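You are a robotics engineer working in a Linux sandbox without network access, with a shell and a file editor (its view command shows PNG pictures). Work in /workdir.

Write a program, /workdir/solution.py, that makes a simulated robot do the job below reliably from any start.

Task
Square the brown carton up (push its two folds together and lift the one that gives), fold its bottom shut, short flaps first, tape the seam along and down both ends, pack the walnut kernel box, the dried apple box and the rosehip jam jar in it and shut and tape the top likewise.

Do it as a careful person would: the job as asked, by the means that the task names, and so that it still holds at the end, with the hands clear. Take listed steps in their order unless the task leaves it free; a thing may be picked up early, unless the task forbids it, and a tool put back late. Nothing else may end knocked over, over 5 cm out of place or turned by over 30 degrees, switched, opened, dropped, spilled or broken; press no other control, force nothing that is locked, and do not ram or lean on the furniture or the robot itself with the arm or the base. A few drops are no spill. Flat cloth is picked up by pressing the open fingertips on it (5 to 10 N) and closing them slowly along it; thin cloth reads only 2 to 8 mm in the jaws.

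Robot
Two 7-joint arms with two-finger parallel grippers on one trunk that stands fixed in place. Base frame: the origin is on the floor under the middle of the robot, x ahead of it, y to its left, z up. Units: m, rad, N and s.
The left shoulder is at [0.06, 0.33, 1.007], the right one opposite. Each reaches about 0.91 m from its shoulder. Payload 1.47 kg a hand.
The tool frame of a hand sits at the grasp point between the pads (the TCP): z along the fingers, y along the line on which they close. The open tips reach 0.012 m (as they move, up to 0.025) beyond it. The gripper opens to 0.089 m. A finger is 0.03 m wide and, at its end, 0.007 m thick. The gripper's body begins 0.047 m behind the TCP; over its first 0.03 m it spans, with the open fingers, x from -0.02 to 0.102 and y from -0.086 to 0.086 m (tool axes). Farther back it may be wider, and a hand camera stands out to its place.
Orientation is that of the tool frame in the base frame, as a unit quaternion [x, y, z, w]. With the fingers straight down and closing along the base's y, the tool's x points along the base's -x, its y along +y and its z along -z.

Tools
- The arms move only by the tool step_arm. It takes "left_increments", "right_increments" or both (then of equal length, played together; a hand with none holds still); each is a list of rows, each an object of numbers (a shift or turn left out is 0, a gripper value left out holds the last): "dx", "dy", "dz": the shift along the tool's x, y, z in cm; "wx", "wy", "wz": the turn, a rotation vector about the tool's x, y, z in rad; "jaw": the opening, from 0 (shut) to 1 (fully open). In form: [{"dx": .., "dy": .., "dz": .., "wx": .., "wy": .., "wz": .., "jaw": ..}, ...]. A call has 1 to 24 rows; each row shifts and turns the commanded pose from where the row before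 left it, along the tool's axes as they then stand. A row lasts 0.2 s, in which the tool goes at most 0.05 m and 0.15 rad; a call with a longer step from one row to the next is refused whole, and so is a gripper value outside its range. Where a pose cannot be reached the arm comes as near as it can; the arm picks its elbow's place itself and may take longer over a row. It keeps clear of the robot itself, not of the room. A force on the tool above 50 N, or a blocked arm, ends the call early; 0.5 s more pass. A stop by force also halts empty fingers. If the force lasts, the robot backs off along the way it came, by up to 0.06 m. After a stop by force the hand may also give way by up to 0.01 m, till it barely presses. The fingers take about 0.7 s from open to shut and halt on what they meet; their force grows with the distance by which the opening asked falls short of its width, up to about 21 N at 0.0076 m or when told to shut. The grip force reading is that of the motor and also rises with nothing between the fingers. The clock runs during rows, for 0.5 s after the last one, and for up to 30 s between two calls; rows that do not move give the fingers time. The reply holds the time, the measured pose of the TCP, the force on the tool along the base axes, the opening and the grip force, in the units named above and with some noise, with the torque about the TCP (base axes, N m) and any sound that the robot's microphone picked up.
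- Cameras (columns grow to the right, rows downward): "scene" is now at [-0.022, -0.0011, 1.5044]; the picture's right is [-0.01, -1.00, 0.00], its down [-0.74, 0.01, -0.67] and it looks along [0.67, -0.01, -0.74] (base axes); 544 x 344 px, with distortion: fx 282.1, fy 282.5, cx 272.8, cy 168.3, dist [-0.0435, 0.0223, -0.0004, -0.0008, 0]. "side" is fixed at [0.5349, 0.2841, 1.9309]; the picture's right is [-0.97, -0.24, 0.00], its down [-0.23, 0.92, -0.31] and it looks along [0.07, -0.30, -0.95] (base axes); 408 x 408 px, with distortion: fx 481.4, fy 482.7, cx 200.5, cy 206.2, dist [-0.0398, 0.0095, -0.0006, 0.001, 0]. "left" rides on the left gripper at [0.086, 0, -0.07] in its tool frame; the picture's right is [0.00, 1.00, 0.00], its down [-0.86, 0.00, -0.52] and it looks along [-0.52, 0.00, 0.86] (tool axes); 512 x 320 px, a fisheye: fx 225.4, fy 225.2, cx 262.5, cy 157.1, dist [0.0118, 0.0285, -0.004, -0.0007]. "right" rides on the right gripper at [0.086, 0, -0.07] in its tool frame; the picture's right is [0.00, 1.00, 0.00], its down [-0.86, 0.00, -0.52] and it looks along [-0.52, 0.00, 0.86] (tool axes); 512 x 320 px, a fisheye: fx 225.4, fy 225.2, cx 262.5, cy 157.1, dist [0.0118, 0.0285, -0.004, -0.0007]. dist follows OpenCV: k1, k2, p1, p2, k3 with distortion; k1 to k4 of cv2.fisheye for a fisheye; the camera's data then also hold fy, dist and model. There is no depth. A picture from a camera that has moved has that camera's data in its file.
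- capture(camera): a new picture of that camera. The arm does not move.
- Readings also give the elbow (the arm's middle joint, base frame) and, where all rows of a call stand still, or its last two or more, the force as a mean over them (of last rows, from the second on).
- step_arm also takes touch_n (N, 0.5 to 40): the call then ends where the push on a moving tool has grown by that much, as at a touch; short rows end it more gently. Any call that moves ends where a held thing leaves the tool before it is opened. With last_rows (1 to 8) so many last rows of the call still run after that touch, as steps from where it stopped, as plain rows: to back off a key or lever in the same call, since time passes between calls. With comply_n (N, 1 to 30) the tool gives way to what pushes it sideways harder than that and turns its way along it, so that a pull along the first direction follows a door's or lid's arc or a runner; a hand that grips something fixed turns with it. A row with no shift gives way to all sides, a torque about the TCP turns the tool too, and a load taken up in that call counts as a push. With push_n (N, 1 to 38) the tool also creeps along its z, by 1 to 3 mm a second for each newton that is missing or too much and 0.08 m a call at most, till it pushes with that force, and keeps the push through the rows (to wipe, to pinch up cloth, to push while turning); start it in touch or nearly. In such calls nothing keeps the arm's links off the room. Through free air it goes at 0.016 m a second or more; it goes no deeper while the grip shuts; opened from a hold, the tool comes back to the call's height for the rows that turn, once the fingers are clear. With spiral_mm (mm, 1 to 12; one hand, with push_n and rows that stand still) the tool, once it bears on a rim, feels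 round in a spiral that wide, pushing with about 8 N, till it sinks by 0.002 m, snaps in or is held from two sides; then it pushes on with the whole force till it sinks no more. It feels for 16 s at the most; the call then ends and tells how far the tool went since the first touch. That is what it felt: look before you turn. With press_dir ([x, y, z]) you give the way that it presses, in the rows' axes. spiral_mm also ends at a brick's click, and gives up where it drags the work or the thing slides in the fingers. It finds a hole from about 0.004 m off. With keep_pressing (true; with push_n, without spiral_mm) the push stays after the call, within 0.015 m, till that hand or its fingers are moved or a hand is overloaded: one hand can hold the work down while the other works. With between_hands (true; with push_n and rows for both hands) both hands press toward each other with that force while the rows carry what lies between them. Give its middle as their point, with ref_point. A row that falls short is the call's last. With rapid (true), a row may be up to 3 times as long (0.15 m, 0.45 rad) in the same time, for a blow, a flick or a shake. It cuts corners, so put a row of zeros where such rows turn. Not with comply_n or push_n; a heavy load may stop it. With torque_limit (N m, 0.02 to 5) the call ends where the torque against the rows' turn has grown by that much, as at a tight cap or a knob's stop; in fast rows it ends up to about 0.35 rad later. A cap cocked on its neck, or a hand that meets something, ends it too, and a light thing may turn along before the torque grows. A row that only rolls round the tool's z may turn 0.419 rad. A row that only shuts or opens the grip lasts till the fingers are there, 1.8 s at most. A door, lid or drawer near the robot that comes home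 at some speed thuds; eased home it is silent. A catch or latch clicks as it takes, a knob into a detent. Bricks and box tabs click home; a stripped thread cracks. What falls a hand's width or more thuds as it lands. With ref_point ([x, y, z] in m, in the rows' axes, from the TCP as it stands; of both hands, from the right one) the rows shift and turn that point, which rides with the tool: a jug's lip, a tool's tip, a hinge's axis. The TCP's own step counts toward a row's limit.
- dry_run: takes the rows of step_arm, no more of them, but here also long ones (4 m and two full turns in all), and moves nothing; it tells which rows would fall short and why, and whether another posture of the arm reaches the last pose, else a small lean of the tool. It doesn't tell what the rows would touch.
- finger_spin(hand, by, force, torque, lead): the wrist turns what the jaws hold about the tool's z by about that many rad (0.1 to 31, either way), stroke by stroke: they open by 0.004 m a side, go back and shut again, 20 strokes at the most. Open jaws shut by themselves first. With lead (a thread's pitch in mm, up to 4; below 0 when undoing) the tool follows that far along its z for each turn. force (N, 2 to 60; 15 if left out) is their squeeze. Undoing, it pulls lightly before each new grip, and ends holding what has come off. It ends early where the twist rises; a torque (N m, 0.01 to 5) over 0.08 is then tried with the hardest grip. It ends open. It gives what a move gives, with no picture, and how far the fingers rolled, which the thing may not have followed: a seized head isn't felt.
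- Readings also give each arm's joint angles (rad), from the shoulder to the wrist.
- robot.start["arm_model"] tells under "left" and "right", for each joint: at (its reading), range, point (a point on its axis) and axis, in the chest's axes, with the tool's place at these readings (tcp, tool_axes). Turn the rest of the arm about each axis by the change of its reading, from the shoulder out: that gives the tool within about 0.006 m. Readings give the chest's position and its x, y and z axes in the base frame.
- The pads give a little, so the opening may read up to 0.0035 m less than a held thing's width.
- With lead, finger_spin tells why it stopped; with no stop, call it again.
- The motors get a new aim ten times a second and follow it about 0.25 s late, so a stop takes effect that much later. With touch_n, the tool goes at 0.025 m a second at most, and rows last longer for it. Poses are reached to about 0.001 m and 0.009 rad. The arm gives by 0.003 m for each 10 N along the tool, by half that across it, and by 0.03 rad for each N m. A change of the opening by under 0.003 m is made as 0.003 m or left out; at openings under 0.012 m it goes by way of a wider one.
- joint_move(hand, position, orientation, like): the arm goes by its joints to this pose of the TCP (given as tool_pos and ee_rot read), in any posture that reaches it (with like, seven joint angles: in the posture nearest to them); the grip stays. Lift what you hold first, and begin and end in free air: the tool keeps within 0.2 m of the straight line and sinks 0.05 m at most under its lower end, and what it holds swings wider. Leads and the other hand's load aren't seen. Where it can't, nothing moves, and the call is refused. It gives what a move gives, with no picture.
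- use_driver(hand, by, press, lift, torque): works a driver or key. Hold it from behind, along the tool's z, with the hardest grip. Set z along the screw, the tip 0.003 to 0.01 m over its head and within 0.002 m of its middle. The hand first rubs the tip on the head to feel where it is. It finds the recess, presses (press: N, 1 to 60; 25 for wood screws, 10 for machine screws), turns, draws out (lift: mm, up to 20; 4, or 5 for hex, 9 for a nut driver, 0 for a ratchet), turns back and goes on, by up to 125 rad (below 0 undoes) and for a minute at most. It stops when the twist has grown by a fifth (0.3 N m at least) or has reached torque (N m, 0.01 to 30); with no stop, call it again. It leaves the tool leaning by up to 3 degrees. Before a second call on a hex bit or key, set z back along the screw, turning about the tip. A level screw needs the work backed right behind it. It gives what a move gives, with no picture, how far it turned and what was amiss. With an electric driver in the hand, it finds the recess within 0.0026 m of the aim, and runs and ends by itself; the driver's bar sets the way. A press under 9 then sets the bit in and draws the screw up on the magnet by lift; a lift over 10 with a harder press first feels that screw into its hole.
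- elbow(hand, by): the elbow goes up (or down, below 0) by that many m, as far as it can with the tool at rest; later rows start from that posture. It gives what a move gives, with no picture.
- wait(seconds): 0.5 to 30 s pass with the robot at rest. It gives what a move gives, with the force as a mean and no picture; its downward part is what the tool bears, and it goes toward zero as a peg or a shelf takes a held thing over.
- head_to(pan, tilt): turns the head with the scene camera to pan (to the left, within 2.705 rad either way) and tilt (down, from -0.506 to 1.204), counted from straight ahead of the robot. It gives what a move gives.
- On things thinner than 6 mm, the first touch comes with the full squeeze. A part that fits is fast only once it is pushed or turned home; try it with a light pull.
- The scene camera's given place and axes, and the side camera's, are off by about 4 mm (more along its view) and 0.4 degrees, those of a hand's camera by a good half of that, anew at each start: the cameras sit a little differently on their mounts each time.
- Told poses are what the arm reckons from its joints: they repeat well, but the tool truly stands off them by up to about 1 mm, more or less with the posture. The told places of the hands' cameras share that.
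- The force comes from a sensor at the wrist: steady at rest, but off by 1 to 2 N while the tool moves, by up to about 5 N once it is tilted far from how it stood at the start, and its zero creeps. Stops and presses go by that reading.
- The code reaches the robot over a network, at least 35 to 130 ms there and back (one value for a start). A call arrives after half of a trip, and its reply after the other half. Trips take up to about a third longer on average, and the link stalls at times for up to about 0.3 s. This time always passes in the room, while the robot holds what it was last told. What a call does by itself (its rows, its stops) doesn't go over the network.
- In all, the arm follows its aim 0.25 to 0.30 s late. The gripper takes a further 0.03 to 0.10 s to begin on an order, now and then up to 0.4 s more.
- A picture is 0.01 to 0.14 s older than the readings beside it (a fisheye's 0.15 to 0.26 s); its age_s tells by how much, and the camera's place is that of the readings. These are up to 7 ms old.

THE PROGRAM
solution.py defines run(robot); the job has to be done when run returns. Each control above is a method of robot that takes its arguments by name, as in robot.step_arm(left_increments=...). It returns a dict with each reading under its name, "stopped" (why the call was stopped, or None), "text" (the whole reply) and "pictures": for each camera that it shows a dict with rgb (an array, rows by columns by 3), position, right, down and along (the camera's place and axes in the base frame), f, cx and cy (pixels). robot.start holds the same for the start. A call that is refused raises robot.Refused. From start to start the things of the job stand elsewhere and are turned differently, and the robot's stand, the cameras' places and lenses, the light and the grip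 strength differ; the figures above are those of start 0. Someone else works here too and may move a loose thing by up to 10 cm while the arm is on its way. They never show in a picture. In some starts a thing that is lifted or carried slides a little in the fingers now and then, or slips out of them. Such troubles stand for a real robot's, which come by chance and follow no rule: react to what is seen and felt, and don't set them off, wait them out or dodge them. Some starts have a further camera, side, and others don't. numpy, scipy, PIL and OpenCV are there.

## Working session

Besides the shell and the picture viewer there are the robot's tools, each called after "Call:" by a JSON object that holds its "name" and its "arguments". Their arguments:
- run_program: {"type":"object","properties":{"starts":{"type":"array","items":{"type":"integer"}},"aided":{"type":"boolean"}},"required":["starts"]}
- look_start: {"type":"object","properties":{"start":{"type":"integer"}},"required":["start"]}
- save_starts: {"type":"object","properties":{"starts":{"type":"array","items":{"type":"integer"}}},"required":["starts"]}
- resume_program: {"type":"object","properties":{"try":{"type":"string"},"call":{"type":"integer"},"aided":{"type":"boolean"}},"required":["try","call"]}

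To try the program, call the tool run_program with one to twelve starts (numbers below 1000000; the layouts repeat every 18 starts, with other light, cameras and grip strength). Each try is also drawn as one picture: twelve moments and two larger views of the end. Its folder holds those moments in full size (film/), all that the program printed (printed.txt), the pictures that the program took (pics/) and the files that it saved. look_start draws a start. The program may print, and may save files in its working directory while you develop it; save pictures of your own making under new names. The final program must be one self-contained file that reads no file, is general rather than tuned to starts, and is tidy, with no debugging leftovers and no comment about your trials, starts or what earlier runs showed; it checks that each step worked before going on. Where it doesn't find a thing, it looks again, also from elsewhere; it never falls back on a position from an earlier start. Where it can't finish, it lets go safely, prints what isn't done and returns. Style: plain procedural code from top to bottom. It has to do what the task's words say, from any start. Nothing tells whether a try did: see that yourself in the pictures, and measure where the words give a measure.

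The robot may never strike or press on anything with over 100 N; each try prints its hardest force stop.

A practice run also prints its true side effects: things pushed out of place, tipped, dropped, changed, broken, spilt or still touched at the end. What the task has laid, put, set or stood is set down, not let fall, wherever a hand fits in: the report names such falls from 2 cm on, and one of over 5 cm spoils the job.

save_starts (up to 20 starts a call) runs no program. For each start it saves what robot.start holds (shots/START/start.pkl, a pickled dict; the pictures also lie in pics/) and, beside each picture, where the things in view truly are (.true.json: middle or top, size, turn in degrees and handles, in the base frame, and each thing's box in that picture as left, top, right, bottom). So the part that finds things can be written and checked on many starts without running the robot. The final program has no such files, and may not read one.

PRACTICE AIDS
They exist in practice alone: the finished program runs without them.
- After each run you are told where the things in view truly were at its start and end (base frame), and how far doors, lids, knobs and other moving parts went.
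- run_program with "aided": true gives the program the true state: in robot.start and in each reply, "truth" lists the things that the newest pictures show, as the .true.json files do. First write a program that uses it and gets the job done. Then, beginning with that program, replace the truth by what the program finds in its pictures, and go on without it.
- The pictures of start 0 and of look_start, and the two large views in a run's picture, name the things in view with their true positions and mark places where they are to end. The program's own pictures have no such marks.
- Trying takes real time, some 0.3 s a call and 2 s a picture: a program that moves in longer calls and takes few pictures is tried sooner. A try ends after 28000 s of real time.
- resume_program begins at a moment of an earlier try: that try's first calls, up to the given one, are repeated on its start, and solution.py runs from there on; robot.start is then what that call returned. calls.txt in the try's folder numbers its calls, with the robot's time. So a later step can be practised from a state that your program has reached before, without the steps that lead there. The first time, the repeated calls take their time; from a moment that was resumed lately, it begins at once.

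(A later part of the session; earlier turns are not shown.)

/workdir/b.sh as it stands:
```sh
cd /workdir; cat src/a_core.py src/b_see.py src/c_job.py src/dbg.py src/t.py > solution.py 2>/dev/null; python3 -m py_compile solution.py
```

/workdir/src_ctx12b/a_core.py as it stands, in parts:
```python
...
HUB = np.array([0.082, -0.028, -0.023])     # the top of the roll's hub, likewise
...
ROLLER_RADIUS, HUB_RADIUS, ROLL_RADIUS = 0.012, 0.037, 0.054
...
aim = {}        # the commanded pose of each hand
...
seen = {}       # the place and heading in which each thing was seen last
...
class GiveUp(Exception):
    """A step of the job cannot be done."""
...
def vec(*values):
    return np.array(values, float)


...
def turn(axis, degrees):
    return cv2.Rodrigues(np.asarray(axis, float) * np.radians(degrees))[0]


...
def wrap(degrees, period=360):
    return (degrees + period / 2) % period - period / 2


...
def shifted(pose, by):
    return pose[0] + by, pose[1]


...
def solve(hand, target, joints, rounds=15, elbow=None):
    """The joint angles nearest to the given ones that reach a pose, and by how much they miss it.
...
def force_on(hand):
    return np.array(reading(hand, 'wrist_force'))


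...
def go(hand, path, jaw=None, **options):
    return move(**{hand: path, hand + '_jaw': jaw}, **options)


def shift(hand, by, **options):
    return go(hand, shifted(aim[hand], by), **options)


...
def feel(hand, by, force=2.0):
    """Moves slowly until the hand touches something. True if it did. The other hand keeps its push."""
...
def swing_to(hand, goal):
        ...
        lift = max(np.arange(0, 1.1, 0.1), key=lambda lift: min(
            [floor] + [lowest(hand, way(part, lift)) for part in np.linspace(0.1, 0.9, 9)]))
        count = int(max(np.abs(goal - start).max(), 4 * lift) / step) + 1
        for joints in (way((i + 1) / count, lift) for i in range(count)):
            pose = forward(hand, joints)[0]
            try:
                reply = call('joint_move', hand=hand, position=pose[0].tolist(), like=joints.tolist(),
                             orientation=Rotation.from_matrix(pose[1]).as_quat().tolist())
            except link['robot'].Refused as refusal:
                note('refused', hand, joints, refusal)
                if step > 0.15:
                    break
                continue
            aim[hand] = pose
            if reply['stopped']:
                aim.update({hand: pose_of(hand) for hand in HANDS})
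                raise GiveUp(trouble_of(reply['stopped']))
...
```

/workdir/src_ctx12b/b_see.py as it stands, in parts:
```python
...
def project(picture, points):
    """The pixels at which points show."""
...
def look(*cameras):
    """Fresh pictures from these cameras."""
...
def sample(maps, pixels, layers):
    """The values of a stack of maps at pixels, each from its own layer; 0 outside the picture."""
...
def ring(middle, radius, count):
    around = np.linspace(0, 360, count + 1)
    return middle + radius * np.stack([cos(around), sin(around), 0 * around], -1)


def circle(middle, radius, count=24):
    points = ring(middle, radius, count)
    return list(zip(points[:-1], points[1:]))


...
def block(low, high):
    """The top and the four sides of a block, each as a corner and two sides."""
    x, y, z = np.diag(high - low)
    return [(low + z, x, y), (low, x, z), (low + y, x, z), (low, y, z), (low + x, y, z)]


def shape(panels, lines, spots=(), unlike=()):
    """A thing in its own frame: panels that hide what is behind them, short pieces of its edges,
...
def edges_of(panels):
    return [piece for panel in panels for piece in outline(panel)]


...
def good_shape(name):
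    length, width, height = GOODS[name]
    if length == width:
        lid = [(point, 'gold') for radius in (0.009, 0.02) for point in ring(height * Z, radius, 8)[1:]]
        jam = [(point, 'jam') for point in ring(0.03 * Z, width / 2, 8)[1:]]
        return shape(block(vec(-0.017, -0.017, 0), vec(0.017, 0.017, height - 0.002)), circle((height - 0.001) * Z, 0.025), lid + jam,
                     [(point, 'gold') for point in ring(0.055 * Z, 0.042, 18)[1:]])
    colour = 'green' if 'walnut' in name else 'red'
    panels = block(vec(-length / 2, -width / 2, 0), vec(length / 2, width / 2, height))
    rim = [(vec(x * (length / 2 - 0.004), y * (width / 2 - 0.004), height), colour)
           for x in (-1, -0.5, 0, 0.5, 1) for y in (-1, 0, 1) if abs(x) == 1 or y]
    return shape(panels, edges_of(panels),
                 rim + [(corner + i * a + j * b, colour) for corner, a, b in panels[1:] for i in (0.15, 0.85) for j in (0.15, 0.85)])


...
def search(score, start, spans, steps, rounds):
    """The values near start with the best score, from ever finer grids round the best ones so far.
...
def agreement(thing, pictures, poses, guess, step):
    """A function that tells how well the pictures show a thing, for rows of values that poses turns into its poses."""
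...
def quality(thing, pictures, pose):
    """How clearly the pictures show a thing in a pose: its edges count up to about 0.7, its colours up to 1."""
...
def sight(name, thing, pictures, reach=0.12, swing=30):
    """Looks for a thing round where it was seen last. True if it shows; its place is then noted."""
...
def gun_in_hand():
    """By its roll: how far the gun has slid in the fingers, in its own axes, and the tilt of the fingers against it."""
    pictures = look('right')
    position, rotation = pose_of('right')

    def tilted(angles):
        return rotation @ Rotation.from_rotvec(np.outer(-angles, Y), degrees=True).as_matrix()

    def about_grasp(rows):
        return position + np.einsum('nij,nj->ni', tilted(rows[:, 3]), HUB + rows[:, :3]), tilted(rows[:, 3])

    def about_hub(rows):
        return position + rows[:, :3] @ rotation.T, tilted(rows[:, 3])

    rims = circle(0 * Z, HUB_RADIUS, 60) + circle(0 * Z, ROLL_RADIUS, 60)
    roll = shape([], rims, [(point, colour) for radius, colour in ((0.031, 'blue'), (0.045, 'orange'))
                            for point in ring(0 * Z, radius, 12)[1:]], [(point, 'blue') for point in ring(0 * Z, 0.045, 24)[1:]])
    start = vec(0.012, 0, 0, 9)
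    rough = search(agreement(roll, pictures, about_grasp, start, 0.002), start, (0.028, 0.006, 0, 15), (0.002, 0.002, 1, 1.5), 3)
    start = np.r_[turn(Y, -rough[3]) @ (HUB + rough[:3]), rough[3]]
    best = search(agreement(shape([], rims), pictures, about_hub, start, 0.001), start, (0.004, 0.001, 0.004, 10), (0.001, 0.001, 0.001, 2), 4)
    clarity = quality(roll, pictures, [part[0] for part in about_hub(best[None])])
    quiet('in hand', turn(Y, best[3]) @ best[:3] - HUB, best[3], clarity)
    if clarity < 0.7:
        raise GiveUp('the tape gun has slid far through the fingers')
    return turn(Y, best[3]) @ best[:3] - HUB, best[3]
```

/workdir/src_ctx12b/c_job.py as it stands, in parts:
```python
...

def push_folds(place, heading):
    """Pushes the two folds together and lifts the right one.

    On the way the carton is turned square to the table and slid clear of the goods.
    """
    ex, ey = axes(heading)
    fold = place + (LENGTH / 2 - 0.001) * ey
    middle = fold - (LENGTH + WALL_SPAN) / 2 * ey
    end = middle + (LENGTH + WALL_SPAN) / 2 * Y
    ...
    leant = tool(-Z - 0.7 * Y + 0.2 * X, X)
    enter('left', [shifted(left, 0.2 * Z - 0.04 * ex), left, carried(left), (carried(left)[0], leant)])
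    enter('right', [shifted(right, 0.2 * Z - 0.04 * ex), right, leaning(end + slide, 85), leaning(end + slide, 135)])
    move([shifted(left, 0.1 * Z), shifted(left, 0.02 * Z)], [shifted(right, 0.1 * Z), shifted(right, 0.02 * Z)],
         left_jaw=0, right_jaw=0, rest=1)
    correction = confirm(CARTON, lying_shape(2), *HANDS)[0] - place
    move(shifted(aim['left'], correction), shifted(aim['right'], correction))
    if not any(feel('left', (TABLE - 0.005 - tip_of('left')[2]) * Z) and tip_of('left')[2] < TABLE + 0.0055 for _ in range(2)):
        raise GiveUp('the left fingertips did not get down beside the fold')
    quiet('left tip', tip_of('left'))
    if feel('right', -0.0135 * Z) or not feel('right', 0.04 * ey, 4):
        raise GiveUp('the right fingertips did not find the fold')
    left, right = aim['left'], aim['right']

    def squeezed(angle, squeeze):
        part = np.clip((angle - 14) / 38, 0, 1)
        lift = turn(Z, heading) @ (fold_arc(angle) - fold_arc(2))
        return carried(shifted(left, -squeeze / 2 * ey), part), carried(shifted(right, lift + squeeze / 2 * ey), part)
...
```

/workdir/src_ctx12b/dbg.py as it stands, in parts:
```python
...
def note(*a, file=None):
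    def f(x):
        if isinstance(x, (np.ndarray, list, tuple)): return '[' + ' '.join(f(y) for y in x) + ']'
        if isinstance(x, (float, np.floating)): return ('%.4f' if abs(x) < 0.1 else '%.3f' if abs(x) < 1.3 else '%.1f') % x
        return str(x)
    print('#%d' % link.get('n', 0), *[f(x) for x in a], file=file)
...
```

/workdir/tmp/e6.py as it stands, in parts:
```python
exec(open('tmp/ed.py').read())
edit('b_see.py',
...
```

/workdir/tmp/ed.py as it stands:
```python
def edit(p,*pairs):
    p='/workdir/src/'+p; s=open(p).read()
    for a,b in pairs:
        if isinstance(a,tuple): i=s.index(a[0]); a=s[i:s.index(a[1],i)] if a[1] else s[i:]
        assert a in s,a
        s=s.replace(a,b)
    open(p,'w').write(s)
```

View /workdir/tmp/a.png

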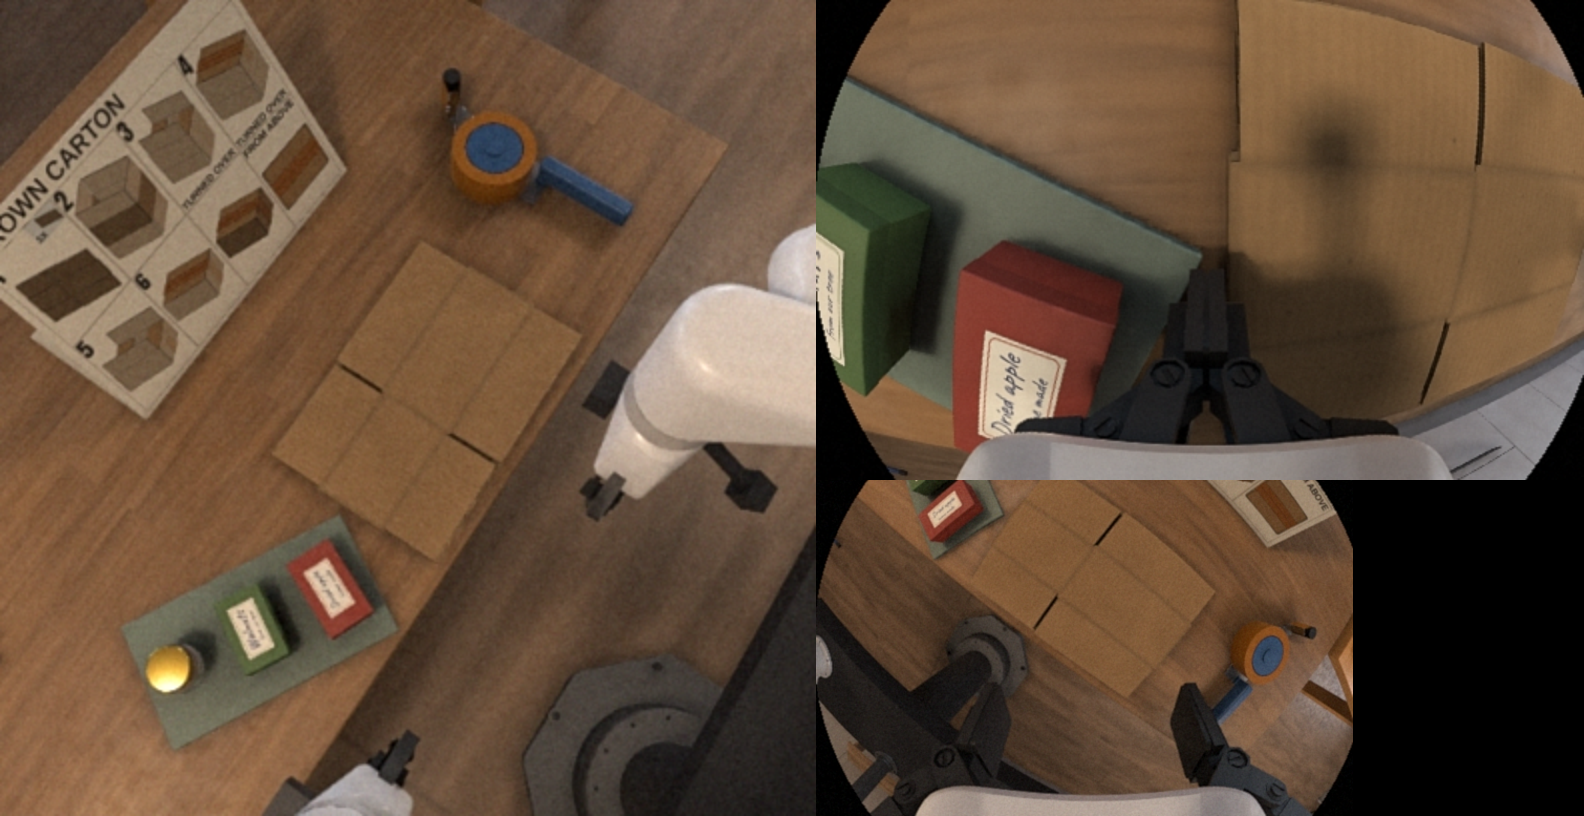

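```bash
cd /workdir; cat > tmp/e1.py <<'EOF'
exec(open('tmp/ed.py').read())
edit('c_job.py',
("""        raise GiveUp('the left fingertips did not get down beside the fold')
""", """        if room < 0.06:
            draw_aside(ey)
        raise GiveUp('the left fingertips did not get down beside the fold')
"""),
("""def push_folds(place, heading):""", '''def draw_aside(ey):
    """From its left fold, draws the flat carton a little away from the goods under the left fingertips."""
    go('left', [shifted(aim['left'], 0.015 * Z), shifted(aim['left'], 0.015 * Z - 0.05 * ey)], step=0.02)
    feel('left', -0.025 * Z, 3)
    go('left', [shifted(aim['left'], -0.003 * Z), shifted(aim['left'], -0.003 * Z - 0.025 * ey)], step=0.005, rest=2)
    note('drawn', force_on('left'))
    shift('left', 0.02 * Z)


def push_folds(place, heading):'''))
EOF
python3 tmp/e1.py; cat src/t.py; cat src/dbg.py; sh b.sh
```

```text
@guarded
def run(robot):
    _run(robot)


# ================================================================ DEBUG
import pickle
np.set_printoptions(precision=4, suppress=True, linewidth=200)
TR = {}
def quiet(*a): note(*a, file=open('trace.txt', 'a'))
def note(*a, file=None):
    def f(x):
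        if isinstance(x, (np.ndarray, list, tuple)): return '[' + ' '.join(f(y) for y in x) + ']'
        if isinstance(x, (float, np.floating)): return ('%.4f' if abs(x) < 0.1 else '%.3f' if abs(x) < 1.3 else '%.1f') % x
        return str(x)
    print('#%d' % link.get('n', 0), *[f(x) for x in a], file=file)
_call = call
def call(name, **k):
    import traceback
    r = _call(name, **k); link['n'] = link.get('n', 0) + 1
    who = '/'.join('%s:%d' % (f.name, f.lineno) for f in traceback.extract_stack()[:-1] if f.name not in ('call', 'move', 'go', 'shift', 'run', 'swing_to', 'feel', 'grip', 'rise', 'steady_force', 'press', 'enter', '<module>') and 'solution' in f.filename)[-60:]
    known = ('time_s', 'left_', 'right_', 'chest', 'head', 'picture', 'scene', 'side', 'left', 'right:', 'truth')
    odd = [l[:170] for l in r['text'].split('\n') if l and (not l.startswith(known) or 'hand' in l[:12]) and 'heard: rip' not in l and 'heard: snap' not in l and 'allow a turn' not in l and 'as was asked' not in l]
    if name == 'joint_move' and abs(k['like'][1]) > 0.1 and np.abs(np.array(r[k['hand'] + '_joint angles']) - k['like']).max() > 0.15: quiet('POSTURE %s for %s' % (r[k['hand'] + '_joint angles'], np.round(k['like'], 2)))
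    heard = [l for l in r['text'].split('\n') if 'heard' in l]
    if heard: quiet(*heard)
    if name != 'capture':
        big = max(np.linalg.norm(r[h + '_wrist_force']) for h in HANDS)
        if odd or big > 22: note('!!', who, name, *odd, 'F', np.round(r['left_wrist_force']), np.round(r['right_wrist_force']))
        with open('trace.txt', 'a') as o:
            o.write('%d t%.0f %s | %s\n' % (link['n'], r['time_s'], who, ' | '.join('%s F%s w%.4f q%s' % (np.round(r[h + '_tool_pos'], 3).tolist(), r[h + '_wrist_force'], r[h + '_width'], np.round(r[h + '_joint angles'], 1).tolist()) for h in HANDS)))
    for t in r.get('truth', []) if name == 'capture' else []: TR[t['name']] = t
    return r
C = 'brown carton'
DATA = []
def callers():
    import traceback
    return [f.name for f in traceback.extract_stack() if 'solution' in f.filename and f.name not in ('look', 'sight', 'callers', 'run', '<module>', 'attempt', 'whole_job', '<lambda>')]
_look = look
def look(*cams):
    TR.clear(); pics = _look(*cams)
    DATA.append(dict(tag='/'.join(callers()), n=link['n'], pics={c: {k: v for k, v in p.items() if k not in ('edges', 'paint', 'clear')} for c, p in zip(cams, pics)}, truth=dict(TR), seen=dict(seen), poses={h: pose_of(h) for h in HANDS}, widths={h: reading(h, 'width') for h in HANDS}))
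    return pics
def true_place(name, thing):
    T = TR
    if name in GOODS and name in T: return np.array(T[name]['centre']), T[name]['yaw'], 180 if 'box' in name else 1e-6
    if name == GUN and 'blue tape gun' in T:
        g = T['blue tape gun']; u, v = axes(g['yaw']); return np.array(g['centre']) - 0.045 * u - 0.019 * v, g['yaw'], 360
    if name == CARTON and C in T:
        if T[C]['centre'][2] < 0.75: return np.array(T[C]['centre']), T[C]['yaw'] + 90, 180
        if C + ' back wall' in T: return (np.array(T[C]['centre']) + T[C + ' back wall']['centre']) / 2, T[C]['yaw'] + 90, 180
_fit, _sight = fit, sight
def fit(*a):
    link['fit'] = _fit(*a); return link['fit']
def sight(name, thing, *a):
    before = seen[name]; ok = _sight(name, thing, *a); f = link['fit']; t = true_place(name, thing); e = np.zeros(3)
    if t: e = np.r_[1000 * np.array(axes(f[1])) @ (f[0] - t[0]), wrap(f[1] - t[1], t[2])]
    flaps = ' '.join('%s=%.0f' % (''.join(w[0] for w in n.split()[2:4]), t['now']) for n, t in sorted(TR.items()) if name == CARTON and ('flap' in n or 'left wall' in n) and abs(t['now']) > 2.5)
    moved = np.linalg.norm(f[0] - before[0])
    loud = not ok or (np.abs(e).max() > 9 or moved > 0.03) and 'survey' not in callers()
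    (note if loud else quiet)('see' if ok else 'UNSEEN', '/'.join(callers()), name, '(%.3f %.3f %.0f) q%.2f moved %.0f' % (*f[0][:2], f[1], f[2], 1000 * moved), 'err %.0f %.0f %.1f' % tuple(e) if t else '', flaps)
    return ok
def begin(robot):
    link.update(robot=robot, reply=robot.start)
    read_arms(robot.start if 'arm_model' in robot.start else pickle.load(open('/workdir/shots/0/start.pkl', 'rb')))
    aim.update({hand: pose_of(hand) for hand in HANDS})
_run = run
def guarded(f):
    def run(robot):
        begin(robot)
        try: f(robot); note('DONE')
        except GiveUp as e: note('GIVEUP', e)
        finally: pickle.dump(DATA, open('data.pkl', 'wb'))
    return run
def resume(run, n):
    """What was seen up to call n of an earlier try."""
    D = [x for x in pickle.load(open('/workdir/runs/%s/data.pkl' % run, 'rb')) if x['n'] > n]
    seen.update(D[0]['seen'])
```

Call:
{"name": "run_program", "arguments": {"starts": [68], "aided": true}}

```text
start 68: the program ran to its end; ended at 918 s after 493 calls; force stops 0; side effects: none; picture: runs/094_start68/film.png
truly, at the start (base frame, m): brown carton middle [0.646, -0.122, 0.742], turned -89.0 degrees; walnut kernel box middle [0.65, 0.152, 0.769], turned -28.0 degrees; brown carton inside top [0.604, -0.123, 0.813], turned -89.0 degrees; dried apple box middle [0.606, 0.067, 0.767], turned -22.0 degrees; rosehip jam jar middle [0.693, 0.233, 0.781], turned -18.0 degrees; brown carton front bottom flap middle [0.562, -0.124, 0.742], turned to 0.0 degrees (shut 90.0, open 0.0); brown carton left bottom flap middle [0.565, -0.094, 0.748], turned to 0.0 degrees (shut 90.0, open 0.0); brown carton back bottom flap middle [0.565, -0.264, 0.751], turned to 0.0 degrees (shut 90.0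, open 0.0); brown carton left wall middle [0.645, -0.092, 0.748], turned to 2.0 degrees (shut 90.0, open 0.0); brown carton back wall middle [0.649, -0.262, 0.751], turned to 178.0 degrees (shut 90.0, open 0.0); produce board middle [0.649, 0.149, 0.744], turned -28.0 degrees; brown carton left top flap middle [0.725, -0.09, 0.748], turned to 0.0 degrees (shut 90.0, open 0.0); brown carton front top flap middle [0.73, -0.12, 0.742], turned to 0.0 degrees (shut 90.0, open 0.0); brown carton back top flap middle [0.733, -0.26, 0.751], turned to 0.0 degrees (shut 90.0, open 0.0)
truly, at the end (base frame, m): brown carton middle [0.653, -0.14, 0.79], turned -36.0 degrees; walnut kernel box middle [0.671, -0.244, 0.767], turned -124.0 degrees; brown carton inside top [0.61, -0.198, 0.748], turned -36.0 degrees; dried apple box middle [0.551, -0.16, 0.765], turned -124.0 degrees; rosehip jam jar middle [0.616, -0.199, 0.775], turned 1.0 degrees; brown carton right top flap middle [0.664, -0.24, 0.834], turned to 90.0 degrees (shut 90.0, open 0.0); brown carton back top flap middle [0.593, -0.23, 0.838], turned to 90.2 degrees (shut 90.0, open 0.0); brown carton front top flap middle [0.631, -0.169, 0.838], turned to 90.3 degrees (shut 90.0, open 0.0); brown carton right wall middle [0.694, -0.26, 0.79], turned to 87.8 degrees (shut 90.0, open 0.0); brown carton left top flap middle [0.559, -0.159, 0.834], turned to 90.0 degrees (shut 90.0, open 0.0); brown carton back wall middle [0.571, -0.259, 0.79], turned to 92.2 degrees (shut 90.0, open 0.0); brown carton left wall middle [0.53, -0.139, 0.79], turned to 87.8 degrees (shut 90.0, open 0.0); brown carton back bottom flap middle [0.593, -0.23, 0.742], turned to 90.0 degrees (shut 90.0, open 0.0); brown carton front bottom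 flap middle [0.631, -0.169, 0.742], turned to 90.0 degrees (shut 90.0, open 0.0); brown carton left bottom flap middle [0.559, -0.159, 0.745], turned to 89.7 degrees (shut 90.0, open 0.0); blue tape gun middle [0.723, -0.512, 0.769], turned -2.0 degrees
truly, parts that move: brown carton front bottom flap turns from 90 (shut) to 0 (open) degrees: 0 at the start, -1.5 to 90.3 on the way, 90 at the end; brown carton left bottom flap turns from 90 (shut) to 0 (open) degrees: 0 at the start, 0 to 118.1 on the way, 89.7 at the end; brown carton back bottom flap turns from 90 (shut) to 0 (open) degrees: 0 at the start, -1.7 to 90.3 on the way, 90 at the end; brown carton left wall turns from 90 (shut) to 0 (open) degrees: 2 at the start, 2 to 135 on the way, 87.8 at the end; brown carton back wall turns from 90 (shut) to 0 (open) degrees: 178 at the start, 45 to 178 on the way, 92.2 at the end; brown carton left top flap turns from 90 (shut) to 0 (open) degrees: 0 at the start, -2 to 115.4 on the way, 90 at the end; brown carton front top flap turns from 90 (shut) to 0 (open) degrees: 0 at the start, -0.3 to 90.3 on the way, 90.3 at the end; brown carton back top flap turns from 90 (shut) to 0 (open) degrees: 0 at the start, -107.9 to 90.3 on the way, 90.2 at the end
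#32 drawn [0.100 2.6 5.1]
Trying again, because the left fingertips did not get down beside the fold.
The carton is packed and taped.
#493 DONE
```

```bash
cd /workdir; cp -r src src_ctx13a; python3 tmp/tl.py 093; python3 tmp/tl.py 094; cat tmp/tl.py; cat tmp/d.py
```

```text
093_start67 200 l 4-58 | 093_start67 200 r 4-66
093_start67 469 l 4-96 | 093_start67 469 r 4-96
093_start69 191 l 4-64 | 093_start69 191 r 4-6 8-78
093_start69 462 l 4-96 | 093_start69 462 r 4-6 8-96
093_start70 197 l 4-62 | 093_start70 197 r 4-60
093_start70 486 l 4-96 | 093_start70 486 r 4-96
093_start71 197 l 4-60 | 093_start71 197 r 4-58
093_start71 475 l 4-96 | 093_start71 475 r 4-96
093_start72 198 l 4-58 | 093_start72 198 r 4-62
093_start72 476 l 4-96 | 093_start72 476 r 4-96
093_start73 197 l 4-64 | 093_start73 197 r 4-58
093_start73 465 l 4-96 | 093_start73 465 r 4-96
093_start74 199 l 4-64 | 093_start74 199 r 4-56
093_start74 478 l 4-96 | 093_start74 478 r 4-96
094_start68 217 l 4-62 | 094_start68 217 r 4-64
094_start68 487 l 4-96 | 094_start68 487 r 4-96
import pickle,cv2,numpy as np,sys,glob
src=open('/workdir/src/a_core.py').read()+open('/workdir/src/b_see.py').read(); exec(src)
def prof(r):
    D=pickle.load(open(r+'/data.pkl','rb'))
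    for d in D:
        if 'well_taped' not in d['tag'] and 'check_tape' not in d['tag']: continue
        T=d['truth']
        if 'brown carton' not in T or 'brown carton back wall' not in T: print(r[-12:],'no truth'); continue
        c=(np.array(T['brown carton']['centre'])+T['brown carton back wall']['centre'])/2; h=wrap(T['brown carton']['yaw']+90-54,180)+54
        ex,ey=axes(h); top=c+0.048*Z
        for cam,out in (('left',ey),('right',-ey)):
            p=d['pics'][cam]; log=np.log(cv2.blur(p['rgb'].astype(np.float32),(2,2))+3); m=log[...,:1]-log[...,2:]
            dep=np.arange(0.004,0.094,0.002); P=top+0.102*out-dep[:,None]*Z
            on=np.mean([sample(m,project(p,P+s*ex),0) for s in (-.008,0,.008)],0); off=np.mean([sample(m,project(p,P+s*ex),0) for s in (-.05,.05)],0)
            k=np.flatnonzero(np.diff(np.r_[0,(on-off)>0.35,0])); mm=np.r_[dep,0.096]*1000
            print(r[-11:],d['n'] ,cam[0],' '.join('%.0f-%.0f'%(mm[a],mm[b]) for a,b in zip(k[::2],k[1::2])),end=' | ' if cam=='left' else '\n')
for a in sys.argv[1:]:
    for r in sorted(glob.glob('/workdir/runs/'+a+'*')): prof(r)
import pickle,glob,cv2,numpy as np,sys
def load(run): 
    return {int(d.split('start')[-1]):pickle.load(open(d+'/data.pkl','rb')) for d in sorted(glob.glob('/workdir/runs/%s_start*'%run)) if glob.glob(d+'/data.pkl')}
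def sheet(ims,cols,H=None,out='/workdir/tmp/a.png'):
    if H: ims=[cv2.resize(im,(int(im.shape[1]*H/im.shape[0]),H),interpolation=cv2.INTER_AREA if H<im.shape[0] else cv2.INTER_CUBIC) for im in ims]
    rows=[np.hstack(ims[i:i+cols]) for i in range(0,len(ims),cols)]; W=max(r.shape[1] for r in rows)
    cv2.imwrite(out,np.vstack([np.pad(r,((0,0),(0,W-r.shape[1]),(0,0))) for r in rows])[...,::-1])
```

View /workdir/runs/094_start68/film.png

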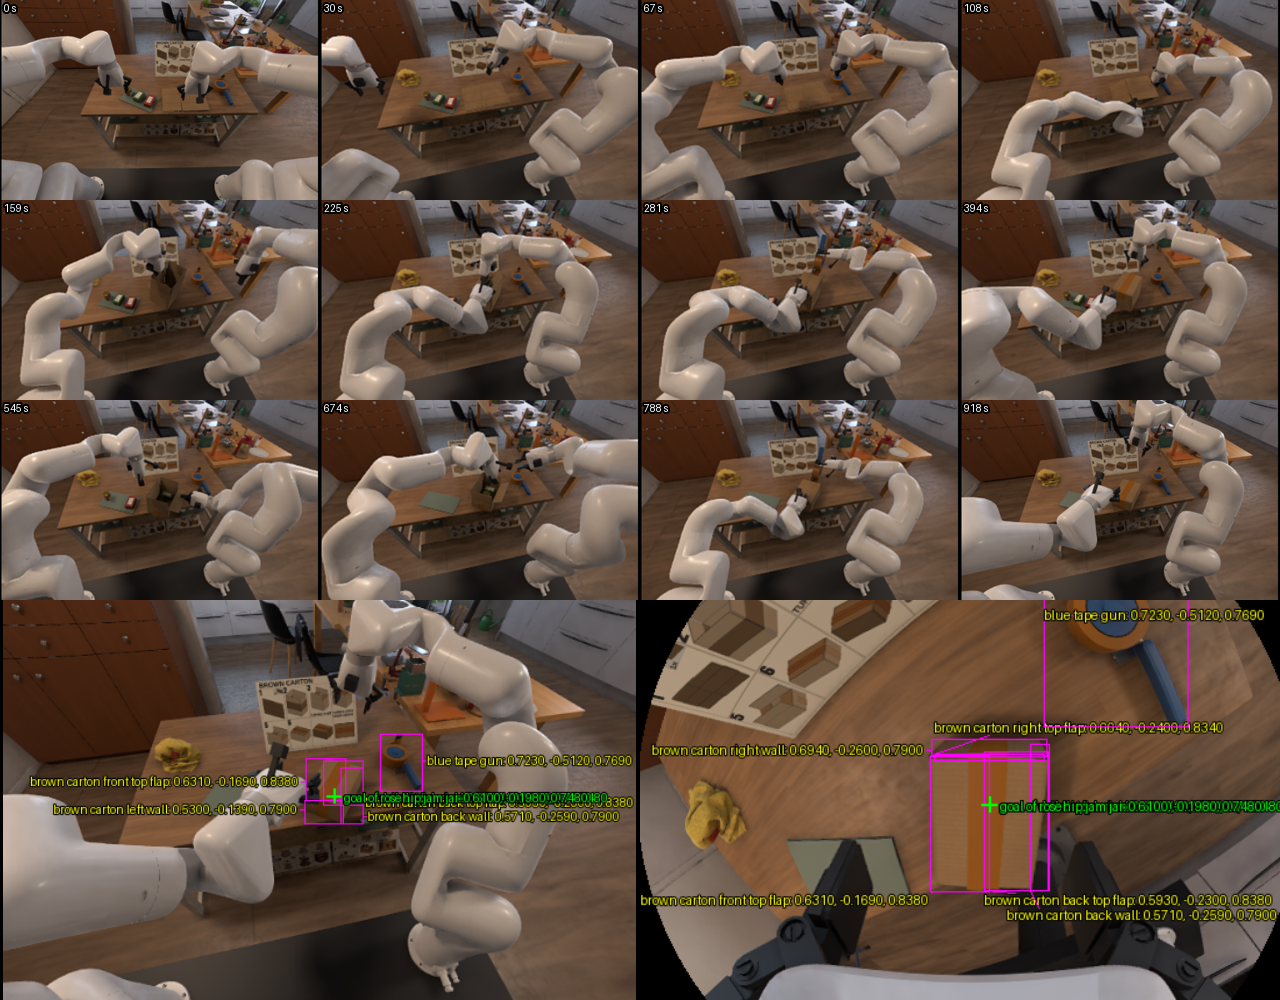

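```bash
cd /workdir; cat > mk.py <<'EOF'
"""Builds the clean solution.py from the sources."""
import re, ast, collections
text = ''.join(open('src/' + n).read() for n in ('a_core.py', 'b_see.py', 'c_job.py'))
text = ''.join(l for l in text.splitlines(True) if not re.search(r'\b(note|quiet)\(', l))
text = text.replace(' as refusal:', ':')
tree = ast.parse(text)
uses = collections.Counter(n.id for n in ast.walk(tree) if isinstance(n, ast.Name) and isinstance(n.ctx, ast.Load))
for node in tree.body:
    names = [node.name] if isinstance(node, (ast.FunctionDef, ast.ClassDef)) else \
        [n.id for t in getattr(node, 'targets', []) for n in ast.walk(t) if isinstance(n, ast.Name)]
    for n in names:
        if not uses[n] and n != 'run': print('unused', n)
    if isinstance(node, ast.FunctionDef):
        loads = {n.id for n in ast.walk(node) if isinstance(n, ast.Name) and isinstance(n.ctx, ast.Load)}
        stores = {n.id for n in ast.walk(node) if isinstance(n, ast.Name) and isinstance(n.ctx, ast.Store)} | {a.arg for a in ast.walk(node) if isinstance(a, ast.arg)}
        if stores - loads - {'_'}: print('unused in', node.name, stores - loads - {'_'})
print(len(text.splitlines()), 'lines; longest', max(map(len, text.splitlines())), '; over 130:', sum(len(l) > 130 for l in text.splitlines()))
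open('solution.py', 'w').write(text)
EOF
python3 mk.py; python3 -m pyflakes solution.py; grep -n "truth\|verbose\|pickle\|open(" solution.py; awk 'length>130{print FILENAME":"NR": "length}' solution.py | head -40
```

```text
unused in tape_seam {'ex'}
unused in push_to_end {'length'}
1708 lines; longest 143 ; over 130: 10
1442:def hold_open(top, heading):
1664:    top, heading = attempt(HANDS, lambda: hold_open(*top_of(UPRIGHT)))
solution.py:201: 131
solution.py:662: 134
solution.py:669: 133
solution.py:725: 143
solution.py:815: 131
solution.py:839: 138
solution.py:864: 143
solution.py:1098: 135
solution.py:1162: 133
solution.py:1637: 133
python3.13: No module named pyflakes
```

```bash
cd /workdir; awk 'length>124{print NR": "$0}' solution.py; for r in runs/*_start43 runs/*_start47; do echo "== $r"; grep -v "^#" $r/printed.txt | cut -c1-200; done
```

```text
39: TAPING_POSTURE = np.array([-0.9, 1.0, 0.9, 1.4, 1.0, 0.8, 1.5])    # from these joint angles the right arm gets round the carton
201:         flipped, flipped_miss = solve(hand, pose, joints * vec(1, 1, 1, 1, 1, -1, 1) + np.pi * vec(0, 0, 0, 0, 1, 0, 1), 60, elbow)
621:     walls = [(near_right, length), (near_right + span + length, -length), (near_right + length, span), (near_right + span, -span)]
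662:         return shape(block(vec(-0.017, -0.017, 0), vec(0.017, 0.017, height - 0.002)), circle((height - 0.001) * Z, 0.025), lid + jam,
669:                  rim + [(corner + i * a + j * b, colour) for corner, a, b in panels[1:] for i in (0.15, 0.85) for j in (0.15, 0.85)])
676:                  [(point, 'blue') for point in ring(hub, 0.026, 8)[1:]] + [(point, 'orange') for point in ring(hub, 0.046, 8)[1:]]
721:     """The pieces of edge that a picture would show of a thing in a pose, none twice, and its spots, their colours and weights."""
725:     same = (np.linalg.norm(middles[:, None] - middles, axis=-1) < picture['f'] / 70) & (np.abs(wrap(directions[:, None] - directions, 12)) < 2)
751:             ends, dots = [positions[:, None] + points.reshape(-1, 3) @ rotations.transpose(0, 2, 1) for points in (lines, spots)]
767:         paint += sample(picture['paint'], dots, colours) @ weights, sample(picture['clear'], dots, 0) @ (weights * (weights > 0))
801:     """Looks at a thing with a hand's camera. If it does not show, searches with the head's camera and looks from elsewhere."""
815:     if not sight(name, thing, look(*cameras)) or np.linalg.norm(seen[name][0] - place) > 0.018 or abs(seen[name][1] - heading) > 7:
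839:     on, beside = [sample(log[..., :1] - log[..., 2:], project(picture, points + side * across[None, None] * vec(1, -1)[:, None, None]), 0)
860:                             for point in ring(0 * Z, radius, 12)[1:]], [(point, 'blue') for point in ring(0 * Z, 0.045, 24)[1:]])
862:     rough = search(agreement(roll, pictures, about_grasp, start, 0.002), start, (0.028, 0.006, 0, 15), (0.002, 0.002, 1, 1.5), 3)
864:     best = search(agreement(shape([], rims), pictures, about_hub, start, 0.001), start, (0.004, 0.001, 0.004, 10), (0.001, 0.001, 0.001, 2), 4)
921:     if not any(feel('left', (TABLE - 0.005 - tip_of('left')[2]) * Z) and tip_of('left')[2] < TABLE + 0.0055 for _ in range(2)):
1074:     enter('right', [shifted(pushing(top, heading, -1, -22), 0.09 * Z - 0.03 * axes(heading)[0]), pushing(top, heading, -1, 0),
1098:     move(twisting(top, heading, near_angle, 0.138), shifted(holding, 0.085 * Z - 0.015 * X), left_jaw=0.04, right_jaw=FULL_JAW, rest=2)
1158:     return [tipped(middle, heading, pitch, slide) for pitch in (0, 2)] + [tipped(GUN_SPOT, *stage, slide) for stage in stages]
1162:     """Slides the tape gun to its spot with the fingers slanting as far as the arm's reach asks, and turns it away from the robot."""
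1168:                 + [(GUN_SPOT + turn(Z, by) @ offset, turn(Z, by) @ rotation) for by in np.linspace(0, -wrap(heading) * part, 6)]
1325:     go('right', poses(*[(end + away, tail, 180, slope, 0) for away, slope in ((0.014, 44), (0.03, 60), (0.06, 70), (0.105, 70))]),
1400:     ways = [[left(start + 0.15 * Z, heading, 0.04, way), left(start, heading, 0.025, way), left(start, heading, squeeze, way)]
1495:     """Ways down to one of the goods for the left hand, as nearly upright as the arm reaches it; none if it is too far off."""
1631:     behind = along_carton(name) - side * (width / 2 + 0.022 - 0.004 * side + 0.015 * abs(sin(seen[name][1] - seen[CARTON][1])))
1637:     go('left', [backed(shifted(aim['left'], -side * 0.008 * axes(seen[CARTON][1])[1]), 0.005)] + way_in(0, 0.07, 0)[::-1], step=0.02)
== runs/061_start43
== runs/062_start43
Trying again, because the right hand cannot reach its work.
Trying again, because the right hand cannot reach its work.
Trying again, because the right hand cannot reach its work.
== runs/063_start43
Trying again, because the walnut kernel box is no longer where it was.
Trying again, because the walnut kernel box was missed.
== runs/064_start43
Trying again, because the walnut kernel box is no longer where it was.
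Trying again, because the fingers met something on their way round the dried apple box.
Trying again, because the fingers met something on their way round the dried apple box.
Trying again, because the fingers met something on their way round the dried apple box.
== runs/065_start43
left_tool_pos: [0.4903, -0.1131, 1.0082]
left_ee_rot: [0.672, -0.219, 0.672, 0.219]
left_wrist_force: [0.3, -0.3, 0.7]
left_mean force: [0.3, -0.03, 0.67]
left_wrist_torque: [0.06, 0.1, 0.01]
left_width: 0.0698
left_grip_force: 0.1
left_joint angles: [0.829, 0.539, 0.117, 2.272, 0.314, -1.269, -0.161]
left_elbow: [0.187, 0.1818, 1.2319]
right_tool_pos: [0.5297, -0.3007, 0.7907]
right
Trying again, because the top of the walnut kernel box was not felt.
== runs/066_start43
Trying again, because the walnut kernel box is no longer where it was.
Trying again, because the arms were stopped: stopped in row 5 (left hand): the held thing left the tool; the commanded pose is now the measured one.
Trying again, because the fingers met something on their way round the dried apple box.
Trying again, because the fingers met something on their way round the dried apple box.
Trying again, because the fingers met something on their way round the dried apple box.
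== runs/067_start43
Trying again, because the walnut kernel box is no longer where it was.
Trying again, because the left hand missed the dried apple box.
Trying again, because the fingers met something on their way round the dried apple box.
Trying again, because the fingers met something on their way round the dried apple box.
== runs/068_start43
Trying again, because the walnut kernel box is no longer where it was.
== runs/069_start43
== runs/070_start47
== runs/071_start47
== runs/072_start47
Trying again, because the dried apple box slipped from the fingers.
Trying again, because the tape gun slipped from the fingers.
```

```bash
cd /workdir; cat > tmp/e2.py <<'EOF'
exec(open('tmp/ed.py').read())
edit('a_core.py',
("TAPING_POSTURE = np.array([-0.9, 1.0, 0.9, 1.4, 1.0, 0.8, 1.5])    # from these joint angles the right arm gets round the carton",
 "TAPING_POSTURE = np.array([-0.9, 1.0, 0.9, 1.4, 1.0, 0.8, 1.5])    # from here the right arm gets round the carton"),
("""        flipped, flipped_miss = solve(hand, pose, joints * vec(1, 1, 1, 1, 1, -1, 1) + np.pi * vec(0, 0, 0, 0, 1, 0, 1), 60, elbow)
        for found, error in ((joints, miss), (flipped, flipped_miss)):
""", """        flipped = joints * vec(1, 1, 1, 1, 1, -1, 1) + np.pi * vec(0, 0, 0, 0, 1, 0, 1)
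        for found, error in ((joints, miss), solve(hand, pose, flipped, 60, elbow)):
"""))
edit('b_see.py',
("""    walls = [(near_right, length), (near_right + span + length, -length), (near_right + length, span), (near_right + span, -span)]
""", """    walls = [(near_right, length), (near_right + span + length, -length),
             (near_right + length, span), (near_right + span, -span)]
"""),
("""        return shape(block(vec(-0.017, -0.017, 0), vec(0.017, 0.017, height - 0.002)), circle((height - 0.001) * Z, 0.025), lid + jam,
                     [(point, 'gold') for point in ring(0.055 * Z, 0.042, 18)[1:]])
""", """        return shape(block(vec(-0.017, -0.017, 0), vec(0.017, 0.017, height - 0.002)), circle((height - 0.001) * Z, 0.025),
                     lid + jam, [(point, 'gold') for point in ring(0.055 * Z, 0.042, 18)[1:]])
"""),
("""    return shape(panels, edges_of(panels),
                 rim + [(corner + i * a + j * b, colour) for corner, a, b in panels[1:] for i in (0.15, 0.85) for j in (0.15, 0.85)])
""", """    sides = [(corner + i * a + j * b, colour) for corner, a, b in panels[1:] for i in (0.15, 0.85) for j in (0.15, 0.85)]
    return shape(panels, edges_of(panels), rim + sides)
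"""),
("""                 [(point, 'blue') for point in ring(hub, 0.026, 8)[1:]] + [(point, 'orange') for point in ring(hub, 0.046, 8)[1:]]
""", """                 [(point, 'blue') for point in ring(hub, 0.026, 8)[1:]]
                 + [(point, 'orange') for point in ring(hub, 0.046, 8)[1:]]
"""),
('''"""The pieces of edge that a picture would show of a thing in a pose, none twice, and its spots, their colours and weights."""''',
 '''"""What a picture would show of a thing in a pose: pieces of edge, none twice, and spots, their colours and weights."""'''),
("""    same = (np.linalg.norm(middles[:, None] - middles, axis=-1) < picture['f'] / 70) & (np.abs(wrap(directions[:, None] - directions, 12)) < 2)
""", """    same = (np.linalg.norm(middles[:, None] - middles, axis=-1) < picture['f'] / 70) \\
        & (np.abs(wrap(directions[:, None] - directions, 12)) < 2)
"""),
("""            ends, dots = [positions[:, None] + points.reshape(-1, 3) @ rotations.transpose(0, 2, 1) for points in (lines, spots)]
""", """            ends, dots = [positions[:, None] + points.reshape(-1, 3) @ rotations.transpose(0, 2, 1)
                          for points in (lines, spots)]
"""),
("""        paint += sample(picture['paint'], dots, colours) @ weights, sample(picture['clear'], dots, 0) @ (weights * (weights > 0))
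""", """        paint += sample(picture['paint'], dots, colours) @ weights, sample(picture['clear'], dots, 0) @ weights.clip(0)
"""),
('''"""Looks at a thing with a hand's camera. If it does not show, searches with the head's camera and looks from elsewhere."""''',
 '''"""Looks at a thing with a hand's camera. If it does not show, searches with the head's and looks from elsewhere."""'''),
("""    if not sight(name, thing, look(*cameras)) or np.linalg.norm(seen[name][0] - place) > 0.018 or abs(seen[name][1] - heading) > 7:
""", """    if not sight(name, thing, look(*cameras)) or np.linalg.norm(seen[name][0] - place) > 0.018 \\
            or abs(seen[name][1] - heading) > 7:
"""),
("""    on, beside = [sample(log[..., :1] - log[..., 2:], project(picture, points + side * across[None, None] * vec(1, -1)[:, None, None]), 0)
                  for side in (0.01, 0.05)]
""", """    on, beside = [sample(log[..., :1] - log[..., 2:], project(picture, vec(points + aside, points - aside)), 0)
                  for aside in (0.01 * across, 0.05 * across)]
"""),
(("""    rims = circle(0 * Z, HUB_RADIUS, 60)""", """    clarity = quality(roll"""),
"""    rims = circle(0 * Z, HUB_RADIUS, 60) + circle(0 * Z, ROLL_RADIUS, 60)
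    paint = [(point, colour) for radius, colour in ((0.031, 'blue'), (0.045, 'orange')) for point in ring(0 * Z, radius, 12)[1:]]
    roll = shape([], rims, paint, [(point, 'blue') for point in ring(0 * Z, 0.045, 24)[1:]])
    start = vec(0.012, 0, 0, 9)
    rough = search(agreement(roll, pictures, about_grasp, start, 0.002), start,
                   (0.028, 0.006, 0, 15), (0.002, 0.002, 1, 1.5), 3)
    start = np.r_[turn(Y, -rough[3]) @ (HUB + rough[:3]), rough[3]]
    best = search(agreement(shape([], rims), pictures, about_hub, start, 0.001), start,
                  (0.004, 0.001, 0.004, 10), (0.001, 0.001, 0.001, 2), 4)
"""))
EOF
cat tmp/ed.py
```

```text
def edit(p,*pairs):
    p='/workdir/src/'+p; s=open(p).read()
    for a,b in pairs:
        if isinstance(a,tuple): i=s.index(a[0]); a=s[i:s.index(a[1],i)] if a[1] else s[i:]
        assert a in s,a
        s=s.replace(a,b)
    open(p,'w').write(s)
```

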